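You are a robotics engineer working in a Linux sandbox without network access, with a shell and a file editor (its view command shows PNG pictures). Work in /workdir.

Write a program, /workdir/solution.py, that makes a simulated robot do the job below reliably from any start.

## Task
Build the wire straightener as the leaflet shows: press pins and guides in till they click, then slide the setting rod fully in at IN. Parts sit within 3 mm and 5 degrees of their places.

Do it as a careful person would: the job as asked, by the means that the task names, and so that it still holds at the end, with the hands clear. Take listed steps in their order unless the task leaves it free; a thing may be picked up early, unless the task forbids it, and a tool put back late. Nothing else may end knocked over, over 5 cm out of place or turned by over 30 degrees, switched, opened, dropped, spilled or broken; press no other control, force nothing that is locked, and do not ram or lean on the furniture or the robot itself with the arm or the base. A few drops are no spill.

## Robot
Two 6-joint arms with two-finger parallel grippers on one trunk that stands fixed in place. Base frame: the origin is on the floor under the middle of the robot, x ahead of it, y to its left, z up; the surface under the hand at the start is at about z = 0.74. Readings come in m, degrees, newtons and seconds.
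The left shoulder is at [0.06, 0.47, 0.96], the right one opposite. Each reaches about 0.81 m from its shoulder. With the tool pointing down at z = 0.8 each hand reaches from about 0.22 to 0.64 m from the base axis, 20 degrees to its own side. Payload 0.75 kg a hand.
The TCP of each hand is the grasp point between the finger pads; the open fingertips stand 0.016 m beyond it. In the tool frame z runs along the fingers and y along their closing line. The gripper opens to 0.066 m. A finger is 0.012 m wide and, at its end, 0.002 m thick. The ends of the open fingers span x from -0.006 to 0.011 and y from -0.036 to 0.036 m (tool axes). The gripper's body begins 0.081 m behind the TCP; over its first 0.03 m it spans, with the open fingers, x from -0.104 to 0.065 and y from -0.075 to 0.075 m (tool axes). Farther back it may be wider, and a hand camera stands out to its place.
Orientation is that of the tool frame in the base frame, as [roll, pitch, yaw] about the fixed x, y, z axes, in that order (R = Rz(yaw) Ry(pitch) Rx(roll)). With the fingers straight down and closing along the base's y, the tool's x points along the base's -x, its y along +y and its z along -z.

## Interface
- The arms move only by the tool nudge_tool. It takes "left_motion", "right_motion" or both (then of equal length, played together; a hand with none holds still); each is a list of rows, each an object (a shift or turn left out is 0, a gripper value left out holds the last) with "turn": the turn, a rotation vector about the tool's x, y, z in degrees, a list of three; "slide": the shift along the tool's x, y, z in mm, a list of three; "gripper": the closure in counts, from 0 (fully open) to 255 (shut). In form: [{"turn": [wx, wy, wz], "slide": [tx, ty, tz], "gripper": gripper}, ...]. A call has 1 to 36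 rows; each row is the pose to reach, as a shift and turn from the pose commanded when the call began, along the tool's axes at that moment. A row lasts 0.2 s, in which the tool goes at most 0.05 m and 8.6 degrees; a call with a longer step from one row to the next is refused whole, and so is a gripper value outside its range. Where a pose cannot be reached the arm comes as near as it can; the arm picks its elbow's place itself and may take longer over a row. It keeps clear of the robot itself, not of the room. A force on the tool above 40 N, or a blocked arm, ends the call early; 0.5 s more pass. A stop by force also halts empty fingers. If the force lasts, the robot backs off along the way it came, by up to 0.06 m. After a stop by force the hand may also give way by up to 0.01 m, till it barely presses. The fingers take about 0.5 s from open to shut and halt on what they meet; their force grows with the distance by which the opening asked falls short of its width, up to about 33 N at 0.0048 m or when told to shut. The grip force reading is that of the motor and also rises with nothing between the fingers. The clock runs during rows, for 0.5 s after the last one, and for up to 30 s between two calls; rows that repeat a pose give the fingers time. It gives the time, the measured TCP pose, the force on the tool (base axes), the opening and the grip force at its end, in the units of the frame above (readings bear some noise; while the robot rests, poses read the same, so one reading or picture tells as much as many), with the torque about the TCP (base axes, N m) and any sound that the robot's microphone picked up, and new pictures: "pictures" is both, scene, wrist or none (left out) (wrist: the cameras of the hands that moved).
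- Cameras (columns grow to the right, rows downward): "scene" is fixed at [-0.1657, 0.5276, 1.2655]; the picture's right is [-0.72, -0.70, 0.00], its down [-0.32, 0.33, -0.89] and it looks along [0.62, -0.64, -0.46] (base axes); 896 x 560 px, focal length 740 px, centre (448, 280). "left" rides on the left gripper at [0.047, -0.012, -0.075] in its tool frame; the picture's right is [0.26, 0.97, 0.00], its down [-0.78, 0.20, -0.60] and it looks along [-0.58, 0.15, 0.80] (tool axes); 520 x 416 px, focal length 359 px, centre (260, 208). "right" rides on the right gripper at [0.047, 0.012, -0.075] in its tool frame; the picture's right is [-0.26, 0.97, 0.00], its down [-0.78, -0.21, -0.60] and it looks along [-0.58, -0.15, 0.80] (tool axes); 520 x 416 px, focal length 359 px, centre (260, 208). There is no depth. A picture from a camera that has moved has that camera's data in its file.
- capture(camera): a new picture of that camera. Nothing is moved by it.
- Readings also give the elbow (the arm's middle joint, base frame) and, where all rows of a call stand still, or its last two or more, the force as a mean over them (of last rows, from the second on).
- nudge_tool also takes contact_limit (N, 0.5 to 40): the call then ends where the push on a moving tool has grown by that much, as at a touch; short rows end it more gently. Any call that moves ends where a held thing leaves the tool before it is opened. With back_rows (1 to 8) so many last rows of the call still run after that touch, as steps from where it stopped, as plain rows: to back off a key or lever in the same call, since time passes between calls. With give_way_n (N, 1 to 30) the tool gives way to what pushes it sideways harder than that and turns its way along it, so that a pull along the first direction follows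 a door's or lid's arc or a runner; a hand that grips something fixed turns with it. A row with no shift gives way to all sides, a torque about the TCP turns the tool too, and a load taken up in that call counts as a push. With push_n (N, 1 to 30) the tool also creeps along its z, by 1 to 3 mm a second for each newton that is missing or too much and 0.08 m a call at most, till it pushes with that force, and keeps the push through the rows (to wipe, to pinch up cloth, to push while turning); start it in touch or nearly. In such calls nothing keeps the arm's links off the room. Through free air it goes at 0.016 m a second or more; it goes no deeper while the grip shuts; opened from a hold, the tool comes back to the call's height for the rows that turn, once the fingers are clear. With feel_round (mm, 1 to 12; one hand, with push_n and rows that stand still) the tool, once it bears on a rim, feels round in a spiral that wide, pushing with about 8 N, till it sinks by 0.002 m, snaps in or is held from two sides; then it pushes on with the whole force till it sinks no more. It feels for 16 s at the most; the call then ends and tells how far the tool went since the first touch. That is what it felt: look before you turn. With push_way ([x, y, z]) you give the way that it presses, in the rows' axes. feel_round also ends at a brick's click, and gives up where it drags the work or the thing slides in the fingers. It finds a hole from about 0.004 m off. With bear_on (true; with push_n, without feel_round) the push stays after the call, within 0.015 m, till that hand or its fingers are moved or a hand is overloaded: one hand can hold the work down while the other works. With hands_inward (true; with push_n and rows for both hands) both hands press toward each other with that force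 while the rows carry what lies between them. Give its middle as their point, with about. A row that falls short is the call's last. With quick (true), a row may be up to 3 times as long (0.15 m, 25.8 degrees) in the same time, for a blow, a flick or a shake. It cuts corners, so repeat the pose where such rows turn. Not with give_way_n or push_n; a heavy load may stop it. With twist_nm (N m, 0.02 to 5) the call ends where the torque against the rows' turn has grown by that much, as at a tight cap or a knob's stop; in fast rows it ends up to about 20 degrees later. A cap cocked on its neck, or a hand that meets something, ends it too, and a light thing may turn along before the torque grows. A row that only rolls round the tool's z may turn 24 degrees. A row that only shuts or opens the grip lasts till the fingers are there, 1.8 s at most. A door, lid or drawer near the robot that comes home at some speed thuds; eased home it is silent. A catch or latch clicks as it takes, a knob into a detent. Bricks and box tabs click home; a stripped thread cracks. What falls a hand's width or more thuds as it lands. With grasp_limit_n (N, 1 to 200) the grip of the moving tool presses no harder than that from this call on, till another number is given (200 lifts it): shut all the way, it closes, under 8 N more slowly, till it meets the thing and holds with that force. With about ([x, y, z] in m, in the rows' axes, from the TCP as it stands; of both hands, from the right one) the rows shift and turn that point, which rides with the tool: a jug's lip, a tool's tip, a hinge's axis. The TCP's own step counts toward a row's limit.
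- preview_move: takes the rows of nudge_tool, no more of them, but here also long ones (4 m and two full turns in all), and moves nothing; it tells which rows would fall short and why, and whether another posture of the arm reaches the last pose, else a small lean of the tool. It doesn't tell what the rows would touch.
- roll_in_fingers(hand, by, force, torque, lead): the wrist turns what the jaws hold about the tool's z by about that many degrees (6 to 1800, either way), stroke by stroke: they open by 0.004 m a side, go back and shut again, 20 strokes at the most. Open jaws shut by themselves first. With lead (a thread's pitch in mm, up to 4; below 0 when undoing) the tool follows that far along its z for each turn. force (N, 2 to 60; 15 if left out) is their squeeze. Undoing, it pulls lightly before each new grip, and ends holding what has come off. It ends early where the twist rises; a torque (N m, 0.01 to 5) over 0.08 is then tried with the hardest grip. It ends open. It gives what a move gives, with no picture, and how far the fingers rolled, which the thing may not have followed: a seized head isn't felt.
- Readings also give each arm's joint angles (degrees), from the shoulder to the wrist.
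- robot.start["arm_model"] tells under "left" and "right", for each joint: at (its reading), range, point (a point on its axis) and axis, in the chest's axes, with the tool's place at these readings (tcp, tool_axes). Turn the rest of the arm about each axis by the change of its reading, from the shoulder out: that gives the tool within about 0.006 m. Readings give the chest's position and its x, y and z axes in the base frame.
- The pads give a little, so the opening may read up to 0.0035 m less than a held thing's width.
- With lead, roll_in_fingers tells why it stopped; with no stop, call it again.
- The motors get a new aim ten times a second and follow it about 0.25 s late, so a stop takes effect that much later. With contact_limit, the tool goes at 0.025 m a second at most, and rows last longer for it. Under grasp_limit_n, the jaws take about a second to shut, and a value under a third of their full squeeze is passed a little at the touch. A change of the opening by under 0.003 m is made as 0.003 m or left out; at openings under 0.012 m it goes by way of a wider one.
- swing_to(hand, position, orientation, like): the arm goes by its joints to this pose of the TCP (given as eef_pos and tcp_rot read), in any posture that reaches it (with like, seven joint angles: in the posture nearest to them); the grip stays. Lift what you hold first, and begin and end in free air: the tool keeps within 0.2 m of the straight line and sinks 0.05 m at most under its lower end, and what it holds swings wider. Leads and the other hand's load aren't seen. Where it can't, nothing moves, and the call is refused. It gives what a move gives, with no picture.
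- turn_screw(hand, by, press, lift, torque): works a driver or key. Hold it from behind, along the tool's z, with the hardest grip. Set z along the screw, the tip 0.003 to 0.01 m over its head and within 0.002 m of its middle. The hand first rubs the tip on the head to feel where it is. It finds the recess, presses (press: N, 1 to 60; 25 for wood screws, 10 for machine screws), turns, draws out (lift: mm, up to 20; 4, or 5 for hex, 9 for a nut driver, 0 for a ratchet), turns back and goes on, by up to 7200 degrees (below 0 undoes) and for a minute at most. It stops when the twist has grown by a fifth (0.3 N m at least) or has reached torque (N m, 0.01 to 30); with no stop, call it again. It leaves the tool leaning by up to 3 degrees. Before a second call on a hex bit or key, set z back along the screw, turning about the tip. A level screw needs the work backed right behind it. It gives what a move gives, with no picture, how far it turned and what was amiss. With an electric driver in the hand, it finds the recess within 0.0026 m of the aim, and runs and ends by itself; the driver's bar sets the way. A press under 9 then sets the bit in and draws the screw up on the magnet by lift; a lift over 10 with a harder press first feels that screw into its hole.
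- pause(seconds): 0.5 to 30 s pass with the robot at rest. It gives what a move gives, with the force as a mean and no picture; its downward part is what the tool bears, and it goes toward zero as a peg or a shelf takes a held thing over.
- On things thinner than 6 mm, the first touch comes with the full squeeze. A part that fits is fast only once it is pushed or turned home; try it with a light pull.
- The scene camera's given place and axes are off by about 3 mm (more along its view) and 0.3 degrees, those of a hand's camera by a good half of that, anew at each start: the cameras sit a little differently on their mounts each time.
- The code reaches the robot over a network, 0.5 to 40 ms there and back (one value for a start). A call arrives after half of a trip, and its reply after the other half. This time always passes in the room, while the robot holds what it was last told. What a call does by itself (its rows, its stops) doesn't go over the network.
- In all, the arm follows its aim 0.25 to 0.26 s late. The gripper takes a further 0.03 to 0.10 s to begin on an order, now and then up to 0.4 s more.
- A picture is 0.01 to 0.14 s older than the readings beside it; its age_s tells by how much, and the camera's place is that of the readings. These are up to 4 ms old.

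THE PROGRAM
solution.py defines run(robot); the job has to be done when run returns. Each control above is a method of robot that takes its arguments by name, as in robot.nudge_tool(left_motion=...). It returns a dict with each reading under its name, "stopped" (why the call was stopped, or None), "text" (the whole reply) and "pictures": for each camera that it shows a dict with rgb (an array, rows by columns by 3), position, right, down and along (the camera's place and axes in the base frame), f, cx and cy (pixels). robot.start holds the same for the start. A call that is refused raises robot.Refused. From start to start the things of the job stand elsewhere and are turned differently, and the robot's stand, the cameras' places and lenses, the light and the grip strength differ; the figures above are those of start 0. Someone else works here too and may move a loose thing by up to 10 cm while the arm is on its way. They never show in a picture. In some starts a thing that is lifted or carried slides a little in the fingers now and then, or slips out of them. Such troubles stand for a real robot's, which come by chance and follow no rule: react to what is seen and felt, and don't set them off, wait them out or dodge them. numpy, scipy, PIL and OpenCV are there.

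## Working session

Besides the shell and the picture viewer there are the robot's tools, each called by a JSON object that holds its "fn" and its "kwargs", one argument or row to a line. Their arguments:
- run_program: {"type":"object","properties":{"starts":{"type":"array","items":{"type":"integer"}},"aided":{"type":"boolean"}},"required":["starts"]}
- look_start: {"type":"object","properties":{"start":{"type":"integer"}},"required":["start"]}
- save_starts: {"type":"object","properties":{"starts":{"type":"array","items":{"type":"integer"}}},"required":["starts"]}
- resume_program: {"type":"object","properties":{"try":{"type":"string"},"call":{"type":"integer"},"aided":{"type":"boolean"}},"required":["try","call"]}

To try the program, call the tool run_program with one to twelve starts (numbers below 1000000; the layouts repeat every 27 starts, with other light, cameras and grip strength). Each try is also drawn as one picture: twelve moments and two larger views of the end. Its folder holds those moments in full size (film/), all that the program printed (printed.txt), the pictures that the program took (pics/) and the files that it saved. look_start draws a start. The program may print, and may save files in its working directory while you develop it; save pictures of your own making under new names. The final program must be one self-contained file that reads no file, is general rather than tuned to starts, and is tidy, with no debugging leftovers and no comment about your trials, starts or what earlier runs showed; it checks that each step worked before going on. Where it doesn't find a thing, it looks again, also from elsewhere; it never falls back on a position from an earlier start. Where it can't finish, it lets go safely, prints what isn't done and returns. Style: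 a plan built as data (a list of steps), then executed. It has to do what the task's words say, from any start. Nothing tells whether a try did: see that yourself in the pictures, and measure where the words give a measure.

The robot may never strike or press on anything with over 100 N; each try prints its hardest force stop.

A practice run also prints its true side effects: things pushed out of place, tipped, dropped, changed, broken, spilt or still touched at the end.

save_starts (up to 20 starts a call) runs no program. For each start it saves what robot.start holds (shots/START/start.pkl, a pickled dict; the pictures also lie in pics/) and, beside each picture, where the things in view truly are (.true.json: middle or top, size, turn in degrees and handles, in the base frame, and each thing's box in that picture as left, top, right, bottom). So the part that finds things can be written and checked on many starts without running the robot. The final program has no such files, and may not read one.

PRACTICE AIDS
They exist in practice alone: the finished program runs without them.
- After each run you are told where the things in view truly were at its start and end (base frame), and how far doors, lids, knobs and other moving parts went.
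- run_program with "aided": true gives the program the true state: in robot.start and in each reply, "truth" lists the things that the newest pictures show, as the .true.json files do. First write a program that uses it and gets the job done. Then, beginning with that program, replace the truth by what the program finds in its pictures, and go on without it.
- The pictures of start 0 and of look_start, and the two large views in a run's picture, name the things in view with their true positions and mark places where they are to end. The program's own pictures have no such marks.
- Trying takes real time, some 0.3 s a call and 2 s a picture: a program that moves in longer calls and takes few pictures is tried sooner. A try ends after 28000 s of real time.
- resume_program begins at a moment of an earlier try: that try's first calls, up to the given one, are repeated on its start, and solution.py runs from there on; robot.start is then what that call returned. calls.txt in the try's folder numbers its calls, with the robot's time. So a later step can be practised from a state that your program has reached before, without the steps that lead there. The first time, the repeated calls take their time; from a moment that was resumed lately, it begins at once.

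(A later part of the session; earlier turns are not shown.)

```bash
cd /workdir; cat src/i_*.py
```

```text
# ------------------------------------------------------------------ seats and grips

@dataclass(eq=False)
class Seat:
    """A place in the bed, which its part enters against the place's z."""
    model: Model
    pose: np.ndarray
    depth: float          # from where the part first meets the seat
    way: tuple            # distances from home at which the hand holds the part; at the first it lets go
    under: object = None  # the seat that has to be filled before

    @property
    def clicks(self):
        return self.model in (PIN, GUIDE)

    @property
    def lift(self):
        return 20.0 + self.depth * self.pose[Z, Z]


BUSHES = [Seat(BUSH, shift(x, y, 6.0), 4.0, (0.0,)) for x, y in HOLES]
ROLLERS = [Seat(ROLLER, bush.pose @ shift(z=1.5), 16.0, (2.0,), bush) for bush in BUSHES]
PINS = [Seat(PIN, roller.under.pose, 30.0, (9.0,), roller) for roller in ROLLERS]
GUIDES = [Seat(GUIDE, shift(x, 0.0, 3.0), 10.0, (3.5,)) for x in SLOTS]
WIRE_PATH = Seat(ROD, shift(-100.0, 0.0, 7.5) @ turn(Y, -90), 178.0, (0.0, 70.0, 140.0, 212.0))


@dataclass
class Grips:
    """Poses of the tool in a part's frame, and the turns that leave the part looking the same."""
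    poses: np.ndarray
    widths: np.ndarray
    worth: np.ndarray
    seating: np.ndarray   # what a grip is worth for setting the part into the bed
    symmetries: np.ndarray


# Where a part may sit on the pads (tool x and z), and what that is worth.
PAD_PLACES = np.array([(3, 10, 0), (3, 12, -0.6), (3, 13.5, -1.0), (-0.5, 12, -2.5), (6.5, 12, -2.5)])
PAD = np.array([3.0, 0.0, 10.0])
FINGERTIP = lattice((-2.0, 8.5), (-2.0, 2.0), (16.0,))
MAKESHIFT = -1.5   # grips worth less serve only where no better one does
NO = -np.inf
LIFT = 30.0


def pinches(width, frame=np.eye(4), tilts=range(-180, 180, 15), worth=0.0, best=None):
    """Grips that close along the frame's y; with a best tilt they serve for seating too."""
    tilt, place = combinations(tilts, range(len(PAD_PLACES)))
    x, z, firmness = PAD_PLACES[place].T
    seating = np.full(len(tilt), NO) if best is None else worth + firmness - abs(tilt - best) / 25.0
    return [frame @ turn(Y, 180 - tilt) @ shift(-x, 0.0, -z), np.full(len(tilt), width), worth + firmness, seating]


def from_above(width, lowest, frame=np.eye(4), worth=0.0):
    """Grips for seating, which keep the fingertips at a height in the part's frame."""
    poses, *rest = pinches(width, frame, range(-55, 61, 5), worth, 0.0)
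    return [shift(z=lowest - carry(poses, FINGERTIP)[..., Z].min(-1)) @ poses, *rest]


def grips(spin, flips, *families):
    spins, flip = combinations(np.arange(0, 360, spin), flips)
    return Grips(*map(np.concatenate, zip(*families)), turn(X, flip) @ turn(Z, spins))


ACROSS = (-120, -105, -90, -75, 75, 90, 105, 120)
ENDWISE = turn(X, 90)
GRIPS = {
    BUSH: grips(10, (0, 180), from_above(16, -2.5), from_above(16, 2.0, worth=-2),
                pinches(16, tilts=ACROSS), pinches(20, ENDWISE, [0])),
    ROLLER: grips(10, (0, 180), from_above(34, -6.5), pinches(34, tilts=ACROSS),
                  pinches(34, shift(z=5), range(-45, 46, 15), -2), pinches(15, ENDWISE @ shift(z=9), [0])),
    PIN: grips(10, (0,), from_above(21.6, 10.5), pinches(21.6, shift(z=15), ACROSS),
               pinches(10, shift(z=-3), ACROSS + (-135, 135)), pinches(40, ENDWISE, [0]),
               pinches(10, shift(z=15) @ ENDWISE @ shift(z=11.5), [0], -2)),
    GUIDE: grips(180, (0,), pinches(26.4, ENDWISE), *[
        family for width, frame in ((17.6, turn(Z, 0)), (12, turn(Z, 90))) for family in (
            from_above(width, 1.0, frame), from_above(width, 5.0, frame, -2), pinches(width, frame),
            pinches(width, frame @ shift(z=7), worth=-2), pinches(width, frame @ shift(z=-7), worth=-2))]),
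    ROD: grips(10, (0,), pinches(13, shift(z=3), range(-75, -34, 5), best=-65.0),
               pinches(13, tilts=range(-135, 136, 15)))}
SKEWS = shift(*PAD) @ twist(np.pad(lattice((0, -18, 18), [0], (0, -18, 18)), ((0, 0), (3, 0)))) @ shift(*-PAD)


def levelled(model, pose):
    """A round part's pose, spun so that its y is level."""
    if model is GUIDE:
        return pose
    axis = pose[:3, Z]
    return shift(*place_of(pose)) @ turn(Z, heading(axis)) @ turn(Y, angle_between(axis, UP))


def ease(arm, tools, lift):
    """How easily the arm takes each tool pose and lifts from it; NO where it cannot."""
    worth = np.where(tools[..., Z, Z] < -0.45, 3.0, NO)
    for rise in (0.0, lift):
        open_ = worth > NO
        q = arm.joints_for(moved(tools[open_], rise * UP))
        liking = np.minimum(arm.leeway(q) / 4, 3.0 - abs(q[:, 3]) / 40)   # the forearm's roll is soft
        worth[open_] = np.where(arm.can_take(q, 1.5), np.minimum(worth[open_], liking), NO)
    return worth


@dataclass
class Move:
    """One hand takes a part to a pose."""
    worth: float
    arm: Arm
    thing: Thing
    approach: np.ndarray   # the tool in the part's frame as the fingers shut
    held: np.ndarray       # the part in the tool's frame after that
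    width: float
    stop: np.ndarray       # where the part is put down on its way; None if it goes into the bed


# ------------------------------------------------------------------ planning

class Planner:
    """Chooses parts, hands and grips."""

    def __init__(self, arms, scene):
        self.arms, self.scene = arms, scene
        self.least = MAKESHIFT
        self.shunned = []   # arms with tool poses that led to a setback

    def rate(self, arm, tools, widths, obstacles, lift=LIFT):
        """Ease of each tool pose plus the room that the hand has there; NO where it does not fit."""
        worth = ease(arm, tools, lift)
        widths = np.broadcast_to(widths, worth.shape)
        for width in np.unique(widths):
            for rise, extra, least, weight in ((1.5, 4, 1.5, 0.8), (1.5, 12, NO, 0.4), (15, 4, 1.5, 0.2)):
                chosen = (worth > NO) & (widths == width)
                gaps = arm.gaps(moved(tools[chosen], rise * UP), width + extra, obstacles, 5.0)
                worth[chosen] += np.where(gaps > least, weight * np.clip(gaps, 0, 5), NO)
        for pose in (pose for owner, pose in self.shunned if owner is arm):
            worth -= 4.0 * ((length(place_of(tools) - place_of(pose)) < 25)
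                            & ((tools[..., :3, :3] * pose[:3, :3]).sum((-1, -2)) > 2.73))
        return worth

    def along(self, arm, way, local, widths, lift):
        """The worth of tool poses in a part's frame all along a way: its poses, each with the things to ignore."""
        worth = np.full(local.shape[:-2], np.inf)
        widths = np.broadcast_to(widths, worth.shape)
        for pose, *without in way:
            open_ = worth > NO
            worth[open_] = np.minimum(worth[open_], self.rate(
                arm, pose @ local[open_], widths[open_], self.scene.near(place_of(pose), 200.0, *without), lift))
        return worth

    def options(self, arm, model, way, chosen=True, lift=LIFT, skew=np.eye(4), extra=0.0):
        """Each grip's worth on a part that goes a way, and the tool's pose in the part's frame."""
        table = GRIPS[model]
        local = table.symmetries @ table.poses[:, None] @ skew
        chosen = chosen & (table.worth > self.least)
        worth = np.full(local.shape[:2], NO)
        worth[chosen] = self.along(arm, way, local[chosen], table.widths[chosen, None] + extra, lift)
        return worth.max(1), local[np.arange(len(local)), worth.argmax(1)]

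    def picks(self, thing):
        """For each arm, the options on a loose part; a guide also squares itself in fingers that come askew."""
        thing.pose = levelled(thing.model, thing.pose)
        way = [(thing.pose, thing)]
        picks = {arm: self.options(arm, thing.model, way) for arm in self.arms}
        if thing.model is GUIDE and self.least == NO:
            for (arm, (worth, local)), skew in product(picks.items(), SKEWS[1:]):
                other, askew = self.options(arm, GUIDE, way, skew=skew, extra=4.0)
                better = other - 4.0 > worth
                worth[better], local[better] = other[better] - 4.0, askew[better]
        return picks

    def way_into(self, seat):
        return [(self.scene.bed.pose @ seat.pose @ shift(z=left),) for left in seat.way]

    def seatings(self, seat):
        """For each arm, each grip's worth at a seat."""
        table, way = GRIPS[seat.model], self.way_into(seat)
        blocked = seat.model is ROD and ROD.shape.gaps(
            way[0][0] @ shift(z=np.arange(0, seat.way[-1] + 8, 8)), self.scene.solids(*self.scene.work())).min() < 4.0
        return {arm: table.seating + self.options(arm, seat.model, way, (table.seating > NO) & (not blocked), seat.lift)[0]
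                for arm in self.arms}

    def direct(self, thing, picks, seatings, stop=None):
        moves, table = [], GRIPS[thing.model]
        for arm, (worth, local) in picks.items():
            best = np.argmax(worth + seatings[arm])
            moves.append(Move(worth[best] + seatings[arm][best], arm, thing, local[best],
                              invert(table.poses[best]), table.widths[best], stop))
        return max(moves, key=lambda move: move.worth)

    def delivery(self, arm, part, width, way, lift=LIFT):
        """The best turn of a part in hand, of those that leave it the same, for going a way; None if none does."""
        turns = GRIPS[part.model].symmetries
        worth = self.along(arm, way, turns @ invert(part.pose), width, lift)
        return turns[worth.argmax()] if worth.max() > NO else None

    def free_spots(self, *without):
        """Level places with room around them, and how much."""
        scene = self.scene
        spots = scene.middle + lattice(np.arange(-200, 201, 10), np.arange(-300, 301, 10), [0])
        spots[:, Z] = scene.ground(spots)
        room = np.where(scene.ours(spots, 45.0) & np.isin(spots[:, Z], (BENCH, TRAY_TOP))
                        & (scene.ground(spots[:, None] + square(24, 24)) == spots[:, Z:]).all(1), 60.0, 0.0)
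        for solid in scene.solids(*without):
            higher = solid.corners[:, Z].max() > spots[:, Z] + 1
            room[higher] = np.minimum(room[higher], solid.distance(spots[higher] + 10 * UP))
        for socket in carry(scene.trays[1].pose, np.pad(PIN_SOCKETS, ((0, 0), (0, 1)))):
            room[length(spots - socket) < 30] = 0.0
        chosen = []
        for k in np.argsort(-room)[:np.count_nonzero(room > 26)]:
            if (length(spots[chosen] - spots[k]) > 35).all():
                chosen.append(k)
        return spots[chosen], room[chosen]

    def stops(self, model, spots, *without):
        """For each steady way to lie: that pose, level poses at the spots to carry it, and their spots."""
        for height, tilt, roll, period in model.rests:
            if tilt != 180 and (model is not PIN or tilt):
                spot, yaw = combinations(np.arange(len(spots)), np.arange(0, period, 20))
                places = shift(*spots[spot].T) @ turn(Z, yaw)
                rest = shift(z=height) @ turn(Y, tilt) @ turn(Z, roll)
                fits = model.shape.gaps(moved(places @ rest, 3.0 * UP), self.scene.solids(*without), 2.0) > 1.0
                yield rest, places[fits], spot[fits]

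    def prospects(self, model, rest, stops, worths):
        """For each stop, roughly the best that some arm makes of it with the grips it may use."""
        table = GRIPS[model]
        floor = [box((-500, 500), (-500, 500), (-50, 0))]
        best = np.full(len(stops), NO)
        for arm, worth in worths.items():
            kinds, spins = combinations(np.flatnonzero(worth > NO), np.arange(len(table.symmetries)))
            tools = rest @ table.symmetries[spins] @ table.poses[kinds]
            fine = tools[:, Z, Z] < -0.45
            for width in np.unique(table.widths[kinds]):
                chosen = fine & (table.widths[kinds] == width)
                fine[chosen] = arm.gaps(tools[chosen], width + 8, floor, 1.0) > 0.3
            ranked = np.flatnonzero(fine)[np.argsort(-worth[kinds[fine]])]
            ranked = ranked[::1 + len(ranked) * len(stops) // 30000]
            if ranked.size:
                ways = ease(arm, stops[:, None] @ tools[ranked], LIFT) + worth[kinds[ranked]]
                best = np.maximum(best, ways.max(1))
        return best

    def by_way_of_stop(self, thing, picks, seatings=None):
        """The move to a place on the bench, from where the part can be seated if that is asked for."""
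        model, table = thing.model, GRIPS[thing.model]
        spots, room = self.free_spots(thing)
        firsts = {arm: worth + table.worth for arm, (worth, _) in picks.items()}
        stops = []
        for rest, places, spot in self.stops(model, spots, thing):
            worth = self.prospects(model, rest, places, firsts) + room[spot] / 15
            worth -= length(spots[spot] - thing.place) / 200 + 5.0 * (model in (BUSH, ROLLER)) * (rest[Z, Z] < 0.5)
            if seatings is not None:
                fine = worth > NO
                worth[fine] += self.prospects(model, rest, places[fine], seatings)
            for k in np.unique(spot[worth > NO]):
                best = np.argmax(np.where(spot == k, worth, NO))
                stops.append((worth[best], places[best] @ rest))
        moves = []
        for rough, stop in sorted(stops, key=lambda pair: -pair[0])[:12]:
            there = {arm: self.options(arm, model, [(stop, thing)], (firsts[arm] > NO) | (
                seatings is not None and seatings[arm] > NO)) for arm in self.arms}
            move = self.direct(thing, picks, {arm: table.worth + there[arm][0] for arm in self.arms}, stop)
            onward = 0.0 if seatings is None else self.direct(thing, there, seatings).worth
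            move.worth = (move.worth + onward + rough) / 3
            moves += [move] if move.worth > NO else []
            if len(moves) == 3:
                break
        return max(moves, key=lambda move: move.worth, default=None)

    def toward(self, seat):
        """Moves that take a part to a seat: straight there, by one stop, by two."""
        seatings, table = self.seatings(seat), GRIPS[seat.model]
        if max(worth.max() for worth in seatings.values()) == NO:
            return
        picks = {thing: self.picks(thing) for thing in self.scene.loose if thing.model is seat.model}
        move = max((self.direct(thing, picks[thing], seatings) for thing in picks), key=lambda move: move.worth)
        yield move if move.worth > NO else None
        firsts = {thing: max(worth.max() for worth, _ in picks[thing].values()) for thing in picks}
        things = [thing for thing in sorted(picks, key=firsts.get, reverse=True) if firsts[thing] > NO]
        for thing in things:
            yield self.by_way_of_stop(thing, picks[thing], seatings)
        steep = np.where(table.seating > table.worth - 1.85, table.worth, NO)
        for thing in things if self.least == NO else ():
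            yield self.by_way_of_stop(thing, picks[thing], dict.fromkeys(self.arms, steep))

    def plan(self, seat):
        """The next move toward filling a seat, if need be one that takes another part out of the way."""
        wanted = np.array([thing.place for thing in self.scene.loose if thing.model is seat.model])
        if not len(wanted):
            raise Missing(self.scene.bed.place)
        for self.least in (MAKESHIFT, NO):
            move = next(filter(None, self.toward(seat)), None)
            if move:
                return move
        for other in self.scene.loose:
            if other.model not in (seat.model, ROD) and length(wanted - other.place).min() < 70:
                move = self.by_way_of_stop(other, self.picks(other))
                if move:
                    return move
        raise Setback("no grip takes a %s to its seat" % seat.model.name)

    def clearing(self):
        """A move for a part by the bed that no grip could take once the bed has filled up, or None."""
        scene, self.least = self.scene, NO
        for thing in scene.loose:
            if thing.model is not ROD and scene.bed.solids[0].distance(thing.place) < 90:
                picks, fitted = self.picks(thing), scene.fitted
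                scene.fitted = {seat: Thing(seat.model, scene.bed.pose @ seat.pose) for seat in BUSHES
                                + ROLLERS * (thing.model is not BUSH) + PINS * (thing.model in (PIN, GUIDE))}
                hemmed = max(worth.max() for worth, _ in self.picks(thing).values()) == NO
                move = self.by_way_of_stop(thing, picks) if hemmed else None
                scene.fitted = fitted
                if move:
                    return move
        return None

    def any_stop(self, arm, part, width):
        """The nearest pose on the bench in which the hand can leave the part that it holds."""
        spots, _ = self.free_spots()
        as_held = shift(*-place_of(arm.tool() @ part.pose)) @ arm.tool() @ part.pose
        as_held = moved(as_held, -carry(as_held, part.model.shape.points)[:, Z].min() * UP)
        spots = spots[np.argsort(length(spots - arm.point(PAD)))]
        for stops in [places @ rest for rest, places, _ in self.stops(part.model, spots)] + [moved(as_held, spots)]:
            turns = GRIPS[part.model].symmetries
            for stop in stops[(ease(arm, stops[:, None] @ turns @ invert(part.pose), LIFT) > 1.0).any(-1)][:60]:
                if self.delivery(arm, part, width, [(stop,)]) is not None:
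                    return stop
        raise Setback("there is no place to put the %s down" % part.model.name)

    def regrip(self, thing, way):
        """The best grip on a part that stands in the bed, for taking it along a way."""
        table, self.least = GRIPS[thing.model], NO
        picks = {arm: self.options(arm, thing.model, way, table.seating > NO, 20.0) for arm in self.arms}
        return self.direct(thing, picks, dict.fromkeys(self.arms, table.seating))

    def presser(self, thing):
        """The arm, the tool's pose and its point with which the shut fingertips best press on a part."""
        tilt, lean, spin = combinations(np.arange(0, 61, 10), np.arange(0, 360, 20), np.arange(0, 360, 20))
        tools = turn(Z, lean) @ turn(Y, 180 - tilt) @ turn(Z, spin)
        heights = carry(tools, FINGERTIP)[..., Z]
        low = np.exp(heights.min(-1, keepdims=True) - heights)
        tips = low @ FINGERTIP / low.sum(-1, keepdims=True)
        tools = shift(*thing.place + thing.model.shape.points[:, Z].max() * UP) @ tools @ shift(*-tips.T)
        obstacles = self.scene.near(thing.place, 200.0, thing)
        worth = np.array([self.rate(arm, tools, 0.0, obstacles) - tilt / 8
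                          - np.nan_to_num(abs(arm.joints_for(tools) - arm.joints).max(-1)) / 100 for arm in self.arms])
        if worth.max() == NO:
            raise Setback("the %s cannot be pressed" % thing.model.name)
        hand, best = np.unravel_index(worth.argmax(), worth.shape)
        return self.arms[hand], tools[best], tips[best]

    def awkward(self, seat):
        """Whether the bed stands so that a seat is hard to get at."""
        self.least = MAKESHIFT
        return max(worth.max() for worth in self.seatings(seat).values()) < 5.0

    def handy_pose(self):
        """A pose for the bed across the robot's front, in the open between the trays."""
        scene = self.scene
        spots = scene.middle + lattice(np.arange(10, 80, 5), np.arange(-30, 31, 5), [12])
        room = np.min([solid.distance(spots) for thing in scene.trays + [scene.stand, scene.leaflet]
                       for solid in thing.solids], 0)
        x, y, _ = spots[np.argmax(np.minimum(room, 104) + 0.05 * room - 0.1 * spots[:, X])]
        return flat_pose(x, y, BED_TOP, 90 if 20 < heading(scene.bed.pose[:3, X]) < 160 else -90)

    def haul(self):
        """A grip on an end pin and the bed's poses for a stretch toward the handy pose; None if there is none."""
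        scene, goal = self.scene, self.handy_pose()
        motion = untwist(invert(scene.bed.pose) @ goal)
        pins = {scene.fitted[seat]: seat for seat in (PINS[0], PINS[-1])}
        ways = {pin: length(place_of(goal @ seat.pose) - pin.place) for pin, seat in pins.items()}
        for pin in sorted(pins, key=ways.get, reverse=True):
            beds = scene.bed.pose @ twist(np.outer(np.linspace(0.2, 1, 5), motion) * min(1.0, 50.0 / ways[pin]))
            move = self.regrip(pin, [(pin.pose, pin), (beds[-1] @ invert(scene.bed.pose) @ pin.pose, *scene.work())])
            if ways[pin] > 12.0 and move.worth > NO:
                return move, beds
        return None
```

```bash
cd /workdir; cat src/m_*.py src/z_*.py; cat dev/harness.py dev/sol_whole.py dev/p1.py dev/build.py dev/lg.sh dev/ov.py dev/mp.py dev/top.py
```

```text
# ------------------------------------------------------------------ handling parts

IN_HAND = ((1, 0.6, 1, 0.7, 3, 0.7), (4, 0.8, 4, 1.5, 14, 1.5))   # spreads of a part that sits still, or has slid
NUDGES = ((0, 0), (0, 0), (1.2, 0), (-1.2, 0), (0, 1.2), (0, -1.2), (2, 1), (-2, -1))


def squared(approach, held):
    """Where a part ends up in the fingers: as nominal along and about the closing line, else where it lay."""
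    offset = untwist(invert(approach) @ invert(held) @ shift(*PAD))
    return shift(offset[0], 0.0, offset[2]) @ turn(Y, offset[4]) @ shift(*-PAD) @ held


def lowest_point(model, pose):
    """The middle of a part's underside, in the part's frame."""
    points = model.shape.points
    heights = carry(pose, points)[:, Z]
    return points[heights < heights.min() + 0.5].mean(0)


class Handler(Explorer):
    """Picks parts up, puts them down, and sets them into the bed."""

    def __init__(self, robot):
        super().__init__(robot)
        self.carried = None   # the part in hand, with its pose in the tool frame

    def load(self):
        return Shape(carry(self.carried.pose, self.carried.model.shape.points), self.carried.solids)

    def opening_for(self, arm, tool, width, *without):
        """The opening that leaves as much room outside the fingers as between them and the part."""
        obstacles = self.scene.near(place_of(tool), 150.0, *without)
        extras = np.arange(4.0, 17.0, 2.0)
        gaps = [arm.gaps(moved(tool, 3.0 * UP)[None], width + extra, obstacles)[0] for extra in extras]
        return width + extras[np.argmax(np.minimum(extras / 2, gaps) + 0.01 * extras)]

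    def refit(self, thing, view, draws=400):
        """Corrects a loose part's pose from a close picture; tells whether it was there."""
        others = self.scene.near(thing.place, 120.0, thing)
        found = fit_part(thing.model, thing.pose, [view], (2, 2, 0.6, 1.5, 1.5, 4), others, draws=draws)
        log('  refit', thing.model.name, place_of(found.pose) - thing.place, '%.2f %d' % (found.support, found.count))  #DBG
        show('refit', view, thing.model, found.pose, others)  #DBG
        if found.support > thing.model.support - 0.05:
            thing.pose = found.pose
        return thing.pose is found.pose

    def pick(self, move):
        arm, thing = move.arm, move.thing
        self.park(self.other(arm))
        tool = thing.pose @ move.approach
        askew = abs((move.approach @ move.held)[Y, Y]) < 0.99
        self.rig.grip(arm, min(OPEN, move.width + 24.0))
        view = self.look(arm, self.travel(arm, self.standoff(arm, tool, thing), picture=True, rests=1))
        before = thing.pose
        if not self.refit(thing, view):
            self.scene.loose.remove(thing)
            raise Missing(thing.place, view)
        if angle_between(before[:3, Z], thing.pose[:3, Z]) > 25:
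            raise Setback("the %s lies otherwise than thought" % thing.model.name)
        tool = thing.pose @ move.approach
        opening = self.opening_for(arm, tool, move.width + 4.0 * askew, thing)
        self.rig.grip(arm, opening)
        self.rig.track(arm, tool @ shift(z=np.array([-24.0, -12.0, 0.0])))
        miss = self.rig.settle(arm, tool, PAD, np.array([1.5, 0.25 * (opening - move.width), 1.5]))
        self.rig.grip(arm, 0.0)
        log('  gripped %.1f of %.1f from %.1f' % (arm.opening, move.width, opening), miss)  #DBG
        if not -3.0 < arm.opening - move.width < 1.0 or length(miss) > 4.5:
            self.let_go(arm, opening)
            raise Setback("the fingers missed the %s" % thing.model.name)
        self.scene.loose.remove(thing)
        self.carried = Thing(thing.model, squared(move.approach @ invert(tool) @ arm.tool(), move.held))
        self.gauge(arm, self.look(arm, self.rig.glide(arm, moved(arm.tool(), LIFT * UP), picture=True, rests=1)))

    def standoff(self, arm, tool, *without):
        """A posture a little way back from a tool pose, from where its camera sees the place."""
        poses = moved(tool @ shift(z=np.array([-40.0, -32.0, -25.0, -10.0])), np.outer([0, 8, 14, 28], UP))
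        q = arm.joints_for(poses)
        room = np.minimum(arm.gaps(poses, arm.opening, self.obstacles(arm)), 6.0)
        return q[np.argmax(np.where(arm.can_take(q), room, NO) - 0.5 * np.arange(len(q)))]

    def let_go(self, arm, opening, **options):
        """Opens the fingers and draws them back and up."""
        self.rig.steer(arm, arm.joints - REST + 0.3 * DRAG * np.eye(6)[1])
        self.rig.grip(arm, opening)
        tool = arm.tool()
        self.rig.glide(arm, moved(tool @ shift(z=-8.0), 8.0 * UP), 0.15)
        self.carried = None
        return self.rig.follow(arm, self.standoff(arm, moved(tool, 10.0 * UP))[None], pace=0.3, rests=1, **options)

    def gauge(self, arm, view):
        """Measures how the part sits in the fingers."""
        if arm.opening < 5.0:
            place, self.carried = arm.point(PAD), None
            raise Missing(place, view)
        part, tool = self.carried, arm.tool()
        found = fit(part.model, tool @ part.pose, [view], IN_HAND[0], axes=tool, draws=400)
        if found.support < 0.65:
            found = max(found, fit(part.model, tool @ part.pose, [view], IN_HAND[1], axes=tool, draws=1500),
                        key=lambda found: found.merit)
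        log('  gauge', untwist(shift(*-PAD) @ invert(tool) @ found.pose @ invert(part.pose) @ shift(*PAD)), '%.2f %d' % (found.support, found.count))  #DBG
        show('gauge', view, part.model, found.pose, ())  #DBG
        if found.support > 0.45:
            part.pose = invert(tool) @ found.pose

    def delivery(self, arm, goal, width, lift):
        """The best of the poses like the goal in which the hand can leave its part there; None if there is none."""
        goals = goal @ GRIPS[self.carried.model].symmetries
        tools = goals @ invert(self.carried.pose)
        worth = rate(arm, tools, width, self.scene.near(place_of(goal), 200.0), lift)
        return goals[worth.argmax()] if worth.max() > NO else None

    def put_down(self, move):
        arm, model = move.arm, self.carried.model
        goal = self.delivery(arm, move.goal, move.width, LIFT)
        if goal is None:
            raise Setback("the %s has slid in the fingers" % model.name)
        above = arm.joints_for(moved(goal @ invert(self.carried.pose), LIFT * UP))
        self.gauge(arm, self.look(arm, self.travel(arm, above, self.load(), picture=True, rests=1)))
        tool = goal @ invert(self.carried.pose)
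        self.rig.track(arm, moved(tool, np.outer([14, 3], UP)))
        under = carry(self.carried.pose, lowest_point(model, goal)[None])[0]
        self.rig.sink(arm, under, carry(tool, under[None])[0, Z] - 2.0)
        thing = Thing(model, moved(goal, (arm.point(under) - carry(tool, under[None])[0]) * [1, 1, 0]))
        opening = self.opening_for(arm, arm.tool(), move.width)
        self.scene.loose.append(thing)
        view = self.look(arm, self.let_go(arm, opening, picture=True))
        if not self.refit(thing, view):
            self.scene.loose.remove(thing)
            raise Missing(thing.place, view)

    def sight_bed(self, view, hidden=(), spread=(1.5, 1.5, 1.0, 0.3, 0.3, 0.5)):
        """The bed's pose as this camera sees it now, or None."""
        scene = self.scene
        whole = Assembly([Thing(BED, np.eye(4))] + [Thing(seat.model, pose) for seat, pose in scene.fitted.items()])
        others = [solid for thing in scene.loose + scene.trays + [scene.stand] for solid in thing.solids]
        found = fit(whole, scene.bed.pose, [view], spread, others + list(hidden), draws=400)
        log('  bed', untwist(invert(scene.bed.pose) @ found.pose), '%.2f %d' % (found.support, found.count))  #DBG
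        show('bed', view, whole, found.pose, others + list(hidden))  #DBG
        return found.pose if found.support > 0.45 else None

    def sight_both(self, arm, reply=None):
        """Measures the part in hand and gives the bed's pose, from one picture."""
        view = self.look(arm, reply)
        self.gauge(arm, view)
        bed = self.sight_bed(view, [solid.at(arm.tool()) for solid in self.carried.solids])
        if bed is None:
            raise Setback("the bed is not where it was")
        return bed

    def set_in(self, move, seat):
        """Lowers the part in hand into its seat and lets go."""
        arm, model = move.arm, seat.model
        goal = self.delivery(arm, move.goal @ shift(z=seat.short), move.width, seat.depth + 20.0)
        if goal is None:
            raise Setback("the %s has slid in the fingers" % model.name)
        mouth = shift(z=seat.depth - seat.short) @ invert(self.scene.bed.pose) @ goal
        foot = lowest_point(model, mouth)
        above = moved(self.scene.bed.pose @ mouth @ invert(self.carried.pose), 18.0 * UP)
        bed = self.sight_both(arm, self.travel(arm, arm.joints_for(above), self.load(), picture=True, rests=1))
        for nudge in NUDGES:
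            self.rig.glide(arm, moved(bed @ mouth @ invert(self.carried.pose), 4.0 * UP), 0.15)
            bed = self.sight_both(arm)
            point = carry(self.carried.pose, foot[None])[0]
            tool = bed @ mouth @ invert(self.carried.pose)
            ahead = unit(tool[:3, X] * [-1, -1, 0])
            tool = moved(tool, nudge[0] * ahead + nudge[1] * np.cross(UP, ahead))
            self.rig.aim(arm, tool, point)
            entered = self.rig.sink(arm, point, carry(tool, point[None])[0, Z] - 2.6)
            log('  LANDED', model.name, nudge, entered, arm.point(point) - carry(tool, point[None])[0], 'tilt %.0f' % angle_between(tool[:3, Z], -UP))  #DBG
            bed = self.sight_both(arm)
            offset = carry(invert(bed), arm.point(carry(self.carried.pose, foot[None])[0])[None])[0]
            offset -= carry(mouth, foot[None])[0]
            log('  SEEN', (bed[:3, :3] @ offset))  #DBG
            if entered and length(offset[:2]) < 2.0:
                break
            self.rig.glide(arm, moved(arm.tool(), 9.0 * UP), 0.15)
        else:
            raise Setback("the %s does not go in" % model.name)
        left = seat.depth - seat.short + offset[Z]
        if left > 1.5:
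            self.rig.track(arm, moved(arm.tool(), np.outer(np.linspace(0, -left, 2 + int(left / 8))[1:], UP)), 0.08)
        log('  down', arm.point(point) - carry(tool, point[None])[0], self.rig.reply[arm.hand + '_ft_force'])  #DBG
        view = self.look(arm, self.let_go(arm, self.opening_for(arm, arm.tool(), move.width), picture=True))
        return view

    def height_in(self, seat, view, expected):
        """How far above its place a part stands in its seat; None if it is not in it."""
        bed = self.sight_bed(view, Thing(seat.model, self.scene.bed.pose @ seat.pose).solids)
        if bed is None:
            raise Setback("the bed is not where it was")
        others = [solid.at(bed @ invert(self.scene.bed.pose)) for solid in self.scene.near(place_of(bed), 120.0)]
        found = fit_part(seat.model, bed @ seat.pose @ shift(z=expected), [view],
                         (0.4, 0.4, 1.0 + expected, 1, 1, 1), others, draws=500)
        offset = untwist(invert(bed @ seat.pose) @ found.pose)
        log('  CHECK', seat.model.name, offset, '%.2f %d' % (found.support, found.count))  #DBG
        show('check', view, seat.model, found.pose, others)  #DBG
        fine = found.support > 0.45 and length(offset[:2]) < 1.8 and length(offset[3:5]) < 5.0
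        return (offset[Z] if fine else None), bed

    def press(self, arm, seat, bed, height):
        """Presses a pin or a guide home with the shut fingertips; tells whether it clicked."""
        clicks = self.rig.clicks
        self.rig.grip(arm, 0.0)
        tip = FINGERTIP[carry(arm.tool(), FINGERTIP)[:, Z].argmin()]
        top = place_of(bed @ seat.pose) + (seat.model.shape.points[:, Z].max() + height) * UP
        tool = moved(arm.tool(), top - arm.point(tip))
        self.rig.track(arm, moved(tool, np.outer([14, 4], UP)))
        self.rig.aim(arm, tool, tip, 1.2)
        self.rig.sink(arm, tip, top[Z] - height - 3.0)
        for force in (5, 9, 13, 17, 21, 26, 32, 36):
            self.rig.push(arm, moved(tool, (arm.point(tip) - top) * UP), tip, -force * UP)
            miss = arm.point(tip) - top
            log('    press', force, miss, self.rig.reply[arm.hand + '_ft_force'], self.rig.clicks - clicks)  #DBG
            if self.rig.clicks > clicks or length(miss[:2]) > 5.0:
                break
        self.rig.push(arm, arm.tool(), tip, 0.0 * UP)
        return self.rig.glide(arm, moved(arm.tool() @ shift(z=-12.0), 22.0 * UP), opening=40.0, picture=True, rests=3)


# ------------------------------------------------------------------ the job

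class Builder(Handler):

    def seek(self, place, views):
        """Looks for missing parts about a place."""
        arm = min(self.arms, key=lambda arm: length(arm.shoulder - place))
        self.park(self.other(arm))
        self.rig.grip(arm, OPEN)
        views = list(views)
        for _ in range(3):
            views += filter(None, [self.look_at(arm, place * [1, 1, 0] + BED_TOP * UP, 250.0, views)])
        Search(self.scene, views, place, 140.0).run()

    def fill(self, seat):
        planner = Planner(self.arms, self.scene)
        for _ in range(8):
            try:
                move = planner.plan(seat)
                log('MOVE', seat.model.name, place_of(seat.pose)[:2], move.arm.hand, move.thing.place, 'final' if move.final else place_of(move.goal), 'worth %.1f' % move.worth, 'tilt %.0f' % angle_between((move.thing.pose @ move.approach)[:3, Z], -UP))  #DBG
                self.pick(move)
                if not move.final:
                    self.put_down(move)
                    continue
                clicks = self.rig.clicks
                height, bed = self.height_in(seat, self.set_in(move, seat), seat.short / 2 * (seat.short > 3))
                for _ in range(3):
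                    if height is not None and seat.short > 3 and self.rig.clicks == clicks:
                        height, bed = self.height_in(seat, self.look(move.arm, self.press(move.arm, seat, bed, height)), 0.0)
                log('DONE', seat.model.name, height, self.rig.clicks - clicks)  #DBG
                if height is None:
                    raise Missing(place_of(move.goal))
                self.scene.fitted[seat] = seat.pose
                return
            except Missing as missing:
                log('MISSING', missing.args[0])  #DBG
                self.seek(missing.args[0], missing.args[1:])
            except Setback as setback:
                log('SETBACK', setback)  #DBG
                if self.carried or 'fingers missed' not in str(setback):
                    raise
        raise Setback("gave up")


def run(robot):
    builder = Builder(robot)
    builder.survey()
    for seat in seats(builder.scene.bed.pose):
        builder.fill(seat)
"""Development wrapper: logs, overlays and state dumps."""
import sys,pickle,time,traceback,os,types,shutil
def load():
    lib=types.ModuleType('lib'); sys.modules['lib']=lib; src=open('/workdir/dev/lib.py').read(); open('lib.py','w').write(src); exec(compile(src,os.path.abspath('lib.py'),'exec'),lib.__dict__); return lib
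def attach(L,robot,cls=None):
    np,cv2=L.np,L.cv2; f=open('log.txt','w'); calls=[]; n=[0]; os.makedirs('ov',exist_ok=True); st=types.SimpleNamespace(b=None,calls=calls,f=f)
    L.LOG.append(lambda *a:print(*(('%.2f'%x if isinstance(x,float) else x) for x in a),file=f,flush=True))
    def show(tag,view,model,pose,others):
        e=L.sighted(model,pose,view,others); uv,nn=view.normals(*L.posed(pose,e)); 
        if len(e): off,cl=view.edge_search(uv,nn,1.5)
        else: off=cl=np.zeros(0)
        n[0]+=1; pickle.dump((tag,cv2.imencode('.jpg',view.rgb[...,::-1],[1,95])[1],uv,(cl>.25)&(abs(off)<1),view.project(L.place_of(pose)[None])[0]),open('ov/%04d.pkl'%n[0],'wb')); print('      #%d c%d'%(n[0],st.count),file=f)
    L.SHOW.append(show); st.count=0
    note=L.Rig.note; play=L.Rig.play
    def play2(self,arm,commands,opening=None,picture=False,**o):
        q0=arm.joints.copy()
        try: return play(self,arm,commands,opening,picture,**o)
        finally:
            r=self.reply; J=arm.jacobian(arm.joints); F=np.array(r[arm.hand+'_ft_force']); T=np.array(r[arm.hand+'_ft_torque'])
            calls.append((arm.hand,sys._getframe(1).f_code.co_name,sys._getframe(2).f_code.co_name,q0,np.array(commands)[-3:],arm.joints.copy(),J[:3].T@F*np.degrees(.001)+J[3:].T@T,F,bool(st.b and st.b.carried)))
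    def note2(self,reply):
        st.count+=1
        for l in reply.get('text','').split('\n'):
            if l.startswith('heard') : print('      [%s]'%l,file=f)
        if reply.get('stopped'): print('      [STOPPED %s]'%reply['stopped'],file=f)
        return note(self,reply)
    L.Rig.play=play2; L.Rig.note=note2
    b=st.b=(cls or L.Builder)(robot); keep=[]; mb=b.map_bench
    def m(views):
        mb(views); dump(L,b,views,'map.pkl'); L.log('MAP missing',[b.scene.missing(m) for m in L.KIT],'bed',b.scene.bed.place,L.heading(b.scene.bed.pose[:3,0]))
    b.map_bench=m
    return st
def dump(L,e,views,name):
    cv2=L.cv2; s={k:v for k,v in e.rig.robot.start.items() if k!='truth'}
    pickle.dump(dict(start=s,errors=[a.errors for a in e.arms],tints=[e.tints.get(a) for a in e.arms+[None]],things=[(t.model.name,t.pose) for t in e.scene.things()],fitted=[(k.model.name,k.pose) for k in e.scene.fitted],
      commands=[a.command for a in e.arms],scene_pose=e.calibration.scene_pose() if e.calibration else None,
      views=[(None if v.arm is None else e.arms.index(v.arm),v.joints,v.pose,cv2.imencode('.png',v.rgb)[1],v.focal,v.centre,[(b.corners,b.planes) for b in v.blockers]) for v in views]),open(name,'wb'))
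def guarded(st,fn):
    try: fn()
    except Exception: print(traceback.format_exc(),file=st.f,flush=True)
    finally:
        pickle.dump(st.calls,open('calls.pkl','wb')); print('END cpu %.0f sim %.0f calls %d'%(time.process_time(),st.b.rig.reply['time_s'],st.count),file=st.f,flush=True)
import sys; sys.path.insert(0,'/workdir/dev')
import harness
def run(robot):
    L=harness.load(); st=harness.attach(L,robot); b=st.b
    def job():
        b.survey()
        for seat in L.seats(b.scene.bed.pose): b.fill(seat)
    harness.guarded(st,job)
from mp import *
import sys
for k in list(map(int,sys.argv[1:])) or maps():
    e,_=loadmap(k,False); sc=e.scene; pl=Planner(e.arms,sc); out=[]; t0=time.time()
    for seat in seats(sc.bed.pose):
        for n in range(4):
            try: m=pl.plan(seat)
            except Setback as s: out.append('!%s!'%s); sc.loose.remove([t for t in sc.loose if t.model is seat.model][0]); sc.fitted[seat]=seat.pose; break
            out.append('%s%s%s%.0f/%.0f'%(m.thing.model.name[0],m.arm.hand[0].upper(),('' if m.final else '>')+'*'*(pl.least==NO),angle_between((m.thing.pose@m.approach)[:3,2],-UP),m.worth))
            if m.final: sc.loose.remove(m.thing); sc.fitted[seat]=seat.pose; break
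            m.thing.pose=m.goal
    print(k,'%.0fs'%(time.time()-t0),sum('>' in o for o in out),' '.join(out),flush=True)
import glob,sys
def source(final=False):
    s=''.join(open(f).read() for f in sorted(glob.glob('/workdir/src/*.py'))).rstrip()+'\n'
    return ''.join(l for l in s.splitlines(True) if not(final and l.rstrip().endswith('#DBG')))
if __name__=='__main__':
    open('/workdir/dev/lib.py','w').write(source())
    if 'final' in sys.argv: open('/workdir/solution.py','w').write(source(True))
#!/bin/bash
# lg.sh RUN [pattern]
grep -E "${2:-MOVE|LANDED|SEEN|CHECK|down|DONE|SETBACK|MISSING|STOPPED|heard|BEFORE|BEAR|FAILED|Error}" /workdir/runs/$1/log.txt | grep -v "STOPPED stopped in row 2" | sed -E 's/(left|right)_(ft_force|ft_torque|gripper_width|finger_force)[^|]*\|//g; s/; the commanded pose is now the measured one//; s/the (left|right) tool went since the first touch/went/; s/stopped in row . \((left|right) hand\)//; s/..feel_round.: 3.0.//; s/\[ +/[/g; s/  +/ /g' | cut -c1-170
import sys,pickle,cv2,numpy as np,glob
# ov.py RUN n[:r] ... ; r=0 whole picture
d=glob.glob('/workdir/runs/%s*'%sys.argv[1])[0]; ims=[]; S=416
for a in sys.argv[2:]:
    n,r=(list(map(int,a.split(':')))+[70])[:2]; tag,jpg,uv,ok,c=pickle.load(open(d+'/ov/%04d.pkl'%n,'rb')); im=cv2.imdecode(jpg,1)
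    if r==0: c=np.array(im.shape[1::-1])/2; r=im.shape[1]/2
    s=S/2/r; im=cv2.warpAffine(im,np.array([[s,0,(r-c[0])*s],[0,s,(r-c[1])*s]]),(S,S),flags=cv2.INTER_CUBIC)
    for p,g in zip((uv-c+r)*s,ok): cv2.circle(im,(int(round(p[0])),int(round(p[1]))),1,(0,255,0) if g else (255,0,255),-1)
    cv2.putText(im,'%d %s'%(n,tag),(3,15),0,.55,(0,255,255),2); ims.append(im)
k=min(4,len(ims)); ims+=[ims[0]*0]*(-len(ims)%k); cv2.imwrite('/workdir/dbg/a.png',np.vstack([np.hstack(ims[i:i+k]) for i in range(0,len(ims),k)]))
from m1 import *
import lib
MODELS={m.name:m for m in list(KIT)+[STATION,LEAFLET,STAND,BED]}
def scene_of(L):
    sc=Scene(np.array([P for n,P in L if n=='tray']))
    for n,P in L:
        if n in('station','leaflet','stand','bed'): setattr(sc,n,Thing(MODELS[n],P))
        elif n!='tray': sc.loose.append(Thing(MODELS[n],P))
    return sc
def maps():
    out={}
    for f in sorted(glob.glob('/workdir/runs/*/map.pkl')): out.setdefault(int(f.split('start')[1].split('/')[0])%27,f)
    for s in STARTS: out.setdefault(s,None)
    return dict(sorted(out.items()))
def loadmap(k,views=True,cls=None):
    f=maps()[k] if isinstance(k,int) else k
    if f is None:
        rig,c,V,truth=load(k); e=(cls or Explorer)(rig.robot); e.scene=scene_of(pickle.load(open(f'../dbg/map_{k}.pkl','rb')))
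        for a,b in zip(e.arms,rig.arms): a.errors=b.errors; a.joints=PARKED.copy()
        import f1; f1.tint(V,e.scene.middle); return e,V
    d=pickle.load(open(f,'rb')); e=(cls or Explorer)(FakeRobot(d['start'])); e.scene=scene_of(d['things']); V=[]
    for a,er in zip(e.arms,d['errors']): a.errors=er; a.joints=PARKED.copy()
    for i,q,P,png,fo,ce,bl in d['views'] if views else ():
        v=View(dict(rgb=cv2.imdecode(png,1),f=fo,cx=ce[0]+.5,cy=ce[1]+.5),P,None if i is None else e.arms[i]); v.joints=q; v.blockers=[Solid(*b) for b in bl]; v.tint=d['tints'][2 if i is None else i]; V.append(v)
    return e,V
def ov2(view,model,pose,r,s,others=()):
    im=overlay(view,Model('',[],drawn(line((0,0,0),(0,0,.1),1),-UP)),pose,r,s); e=sighted(model,pose,view,others); uv,n=view.normals(*posed(pose,e)); off,cl=view.edge_search(uv,n,1.5); c=view.project(place_of(pose)[None])[0]
    for p,g in zip((uv-c+r)*s,(cl>.25)&(abs(off)<1)): cv2.circle(im,(int(round(p[0])),int(round(p[1]))),1,(0,255,0) if g else (255,0,255),-1)
    return im
from mp import *
def top(sc,tag,extra=(),S=.72):
    im=np.full((int(620*S),int(760*S),3),255,np.uint8); y0=sc.middle[1]
    f=lambda p:np.stack([(y0+380-p[...,1])*S,(800-p[...,0])*S],-1).astype(np.int32)
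    for t in sc.things()+list(extra):
        col={'bed':(0,120,255),'tray':(200,100,0),'stand':(200,100,0),'guide':(0,180,180),'rod':(0,0,255),'station':(180,180,180)}.get(t.model.name,(90,90,90))
        for s in t.solids: cv2.polylines(im,[cv2.convexHull(f(s.corners))],True,col,1)
    cv2.circle(im,tuple(map(int,f(carry(sc.bed.pose,np.array([[-90.,0,0]]))[0]))),4,(0,0,255),-1)
    for x in (300,500,700): cv2.putText(im,str(x),(0,int((800-x)*S)),0,.4,(0,0,0))
    cv2.putText(im,'%s y0=%.0f'%(tag,y0),(3,15),0,.6,(0,0,0),2); return im
def sheet(ims,k=3):
    ims=ims+[ims[0]*0]*(-len(ims)%k); cv2.imwrite('/workdir/dbg/a.png',np.vstack([np.hstack(ims[i:i+k]) for i in range(0,len(ims),k)]))
if __name__=='__main__':
    import sys
    sheet([top(loadmap(int(k),False)[0].scene,k) for k in sys.argv[1:]])
```

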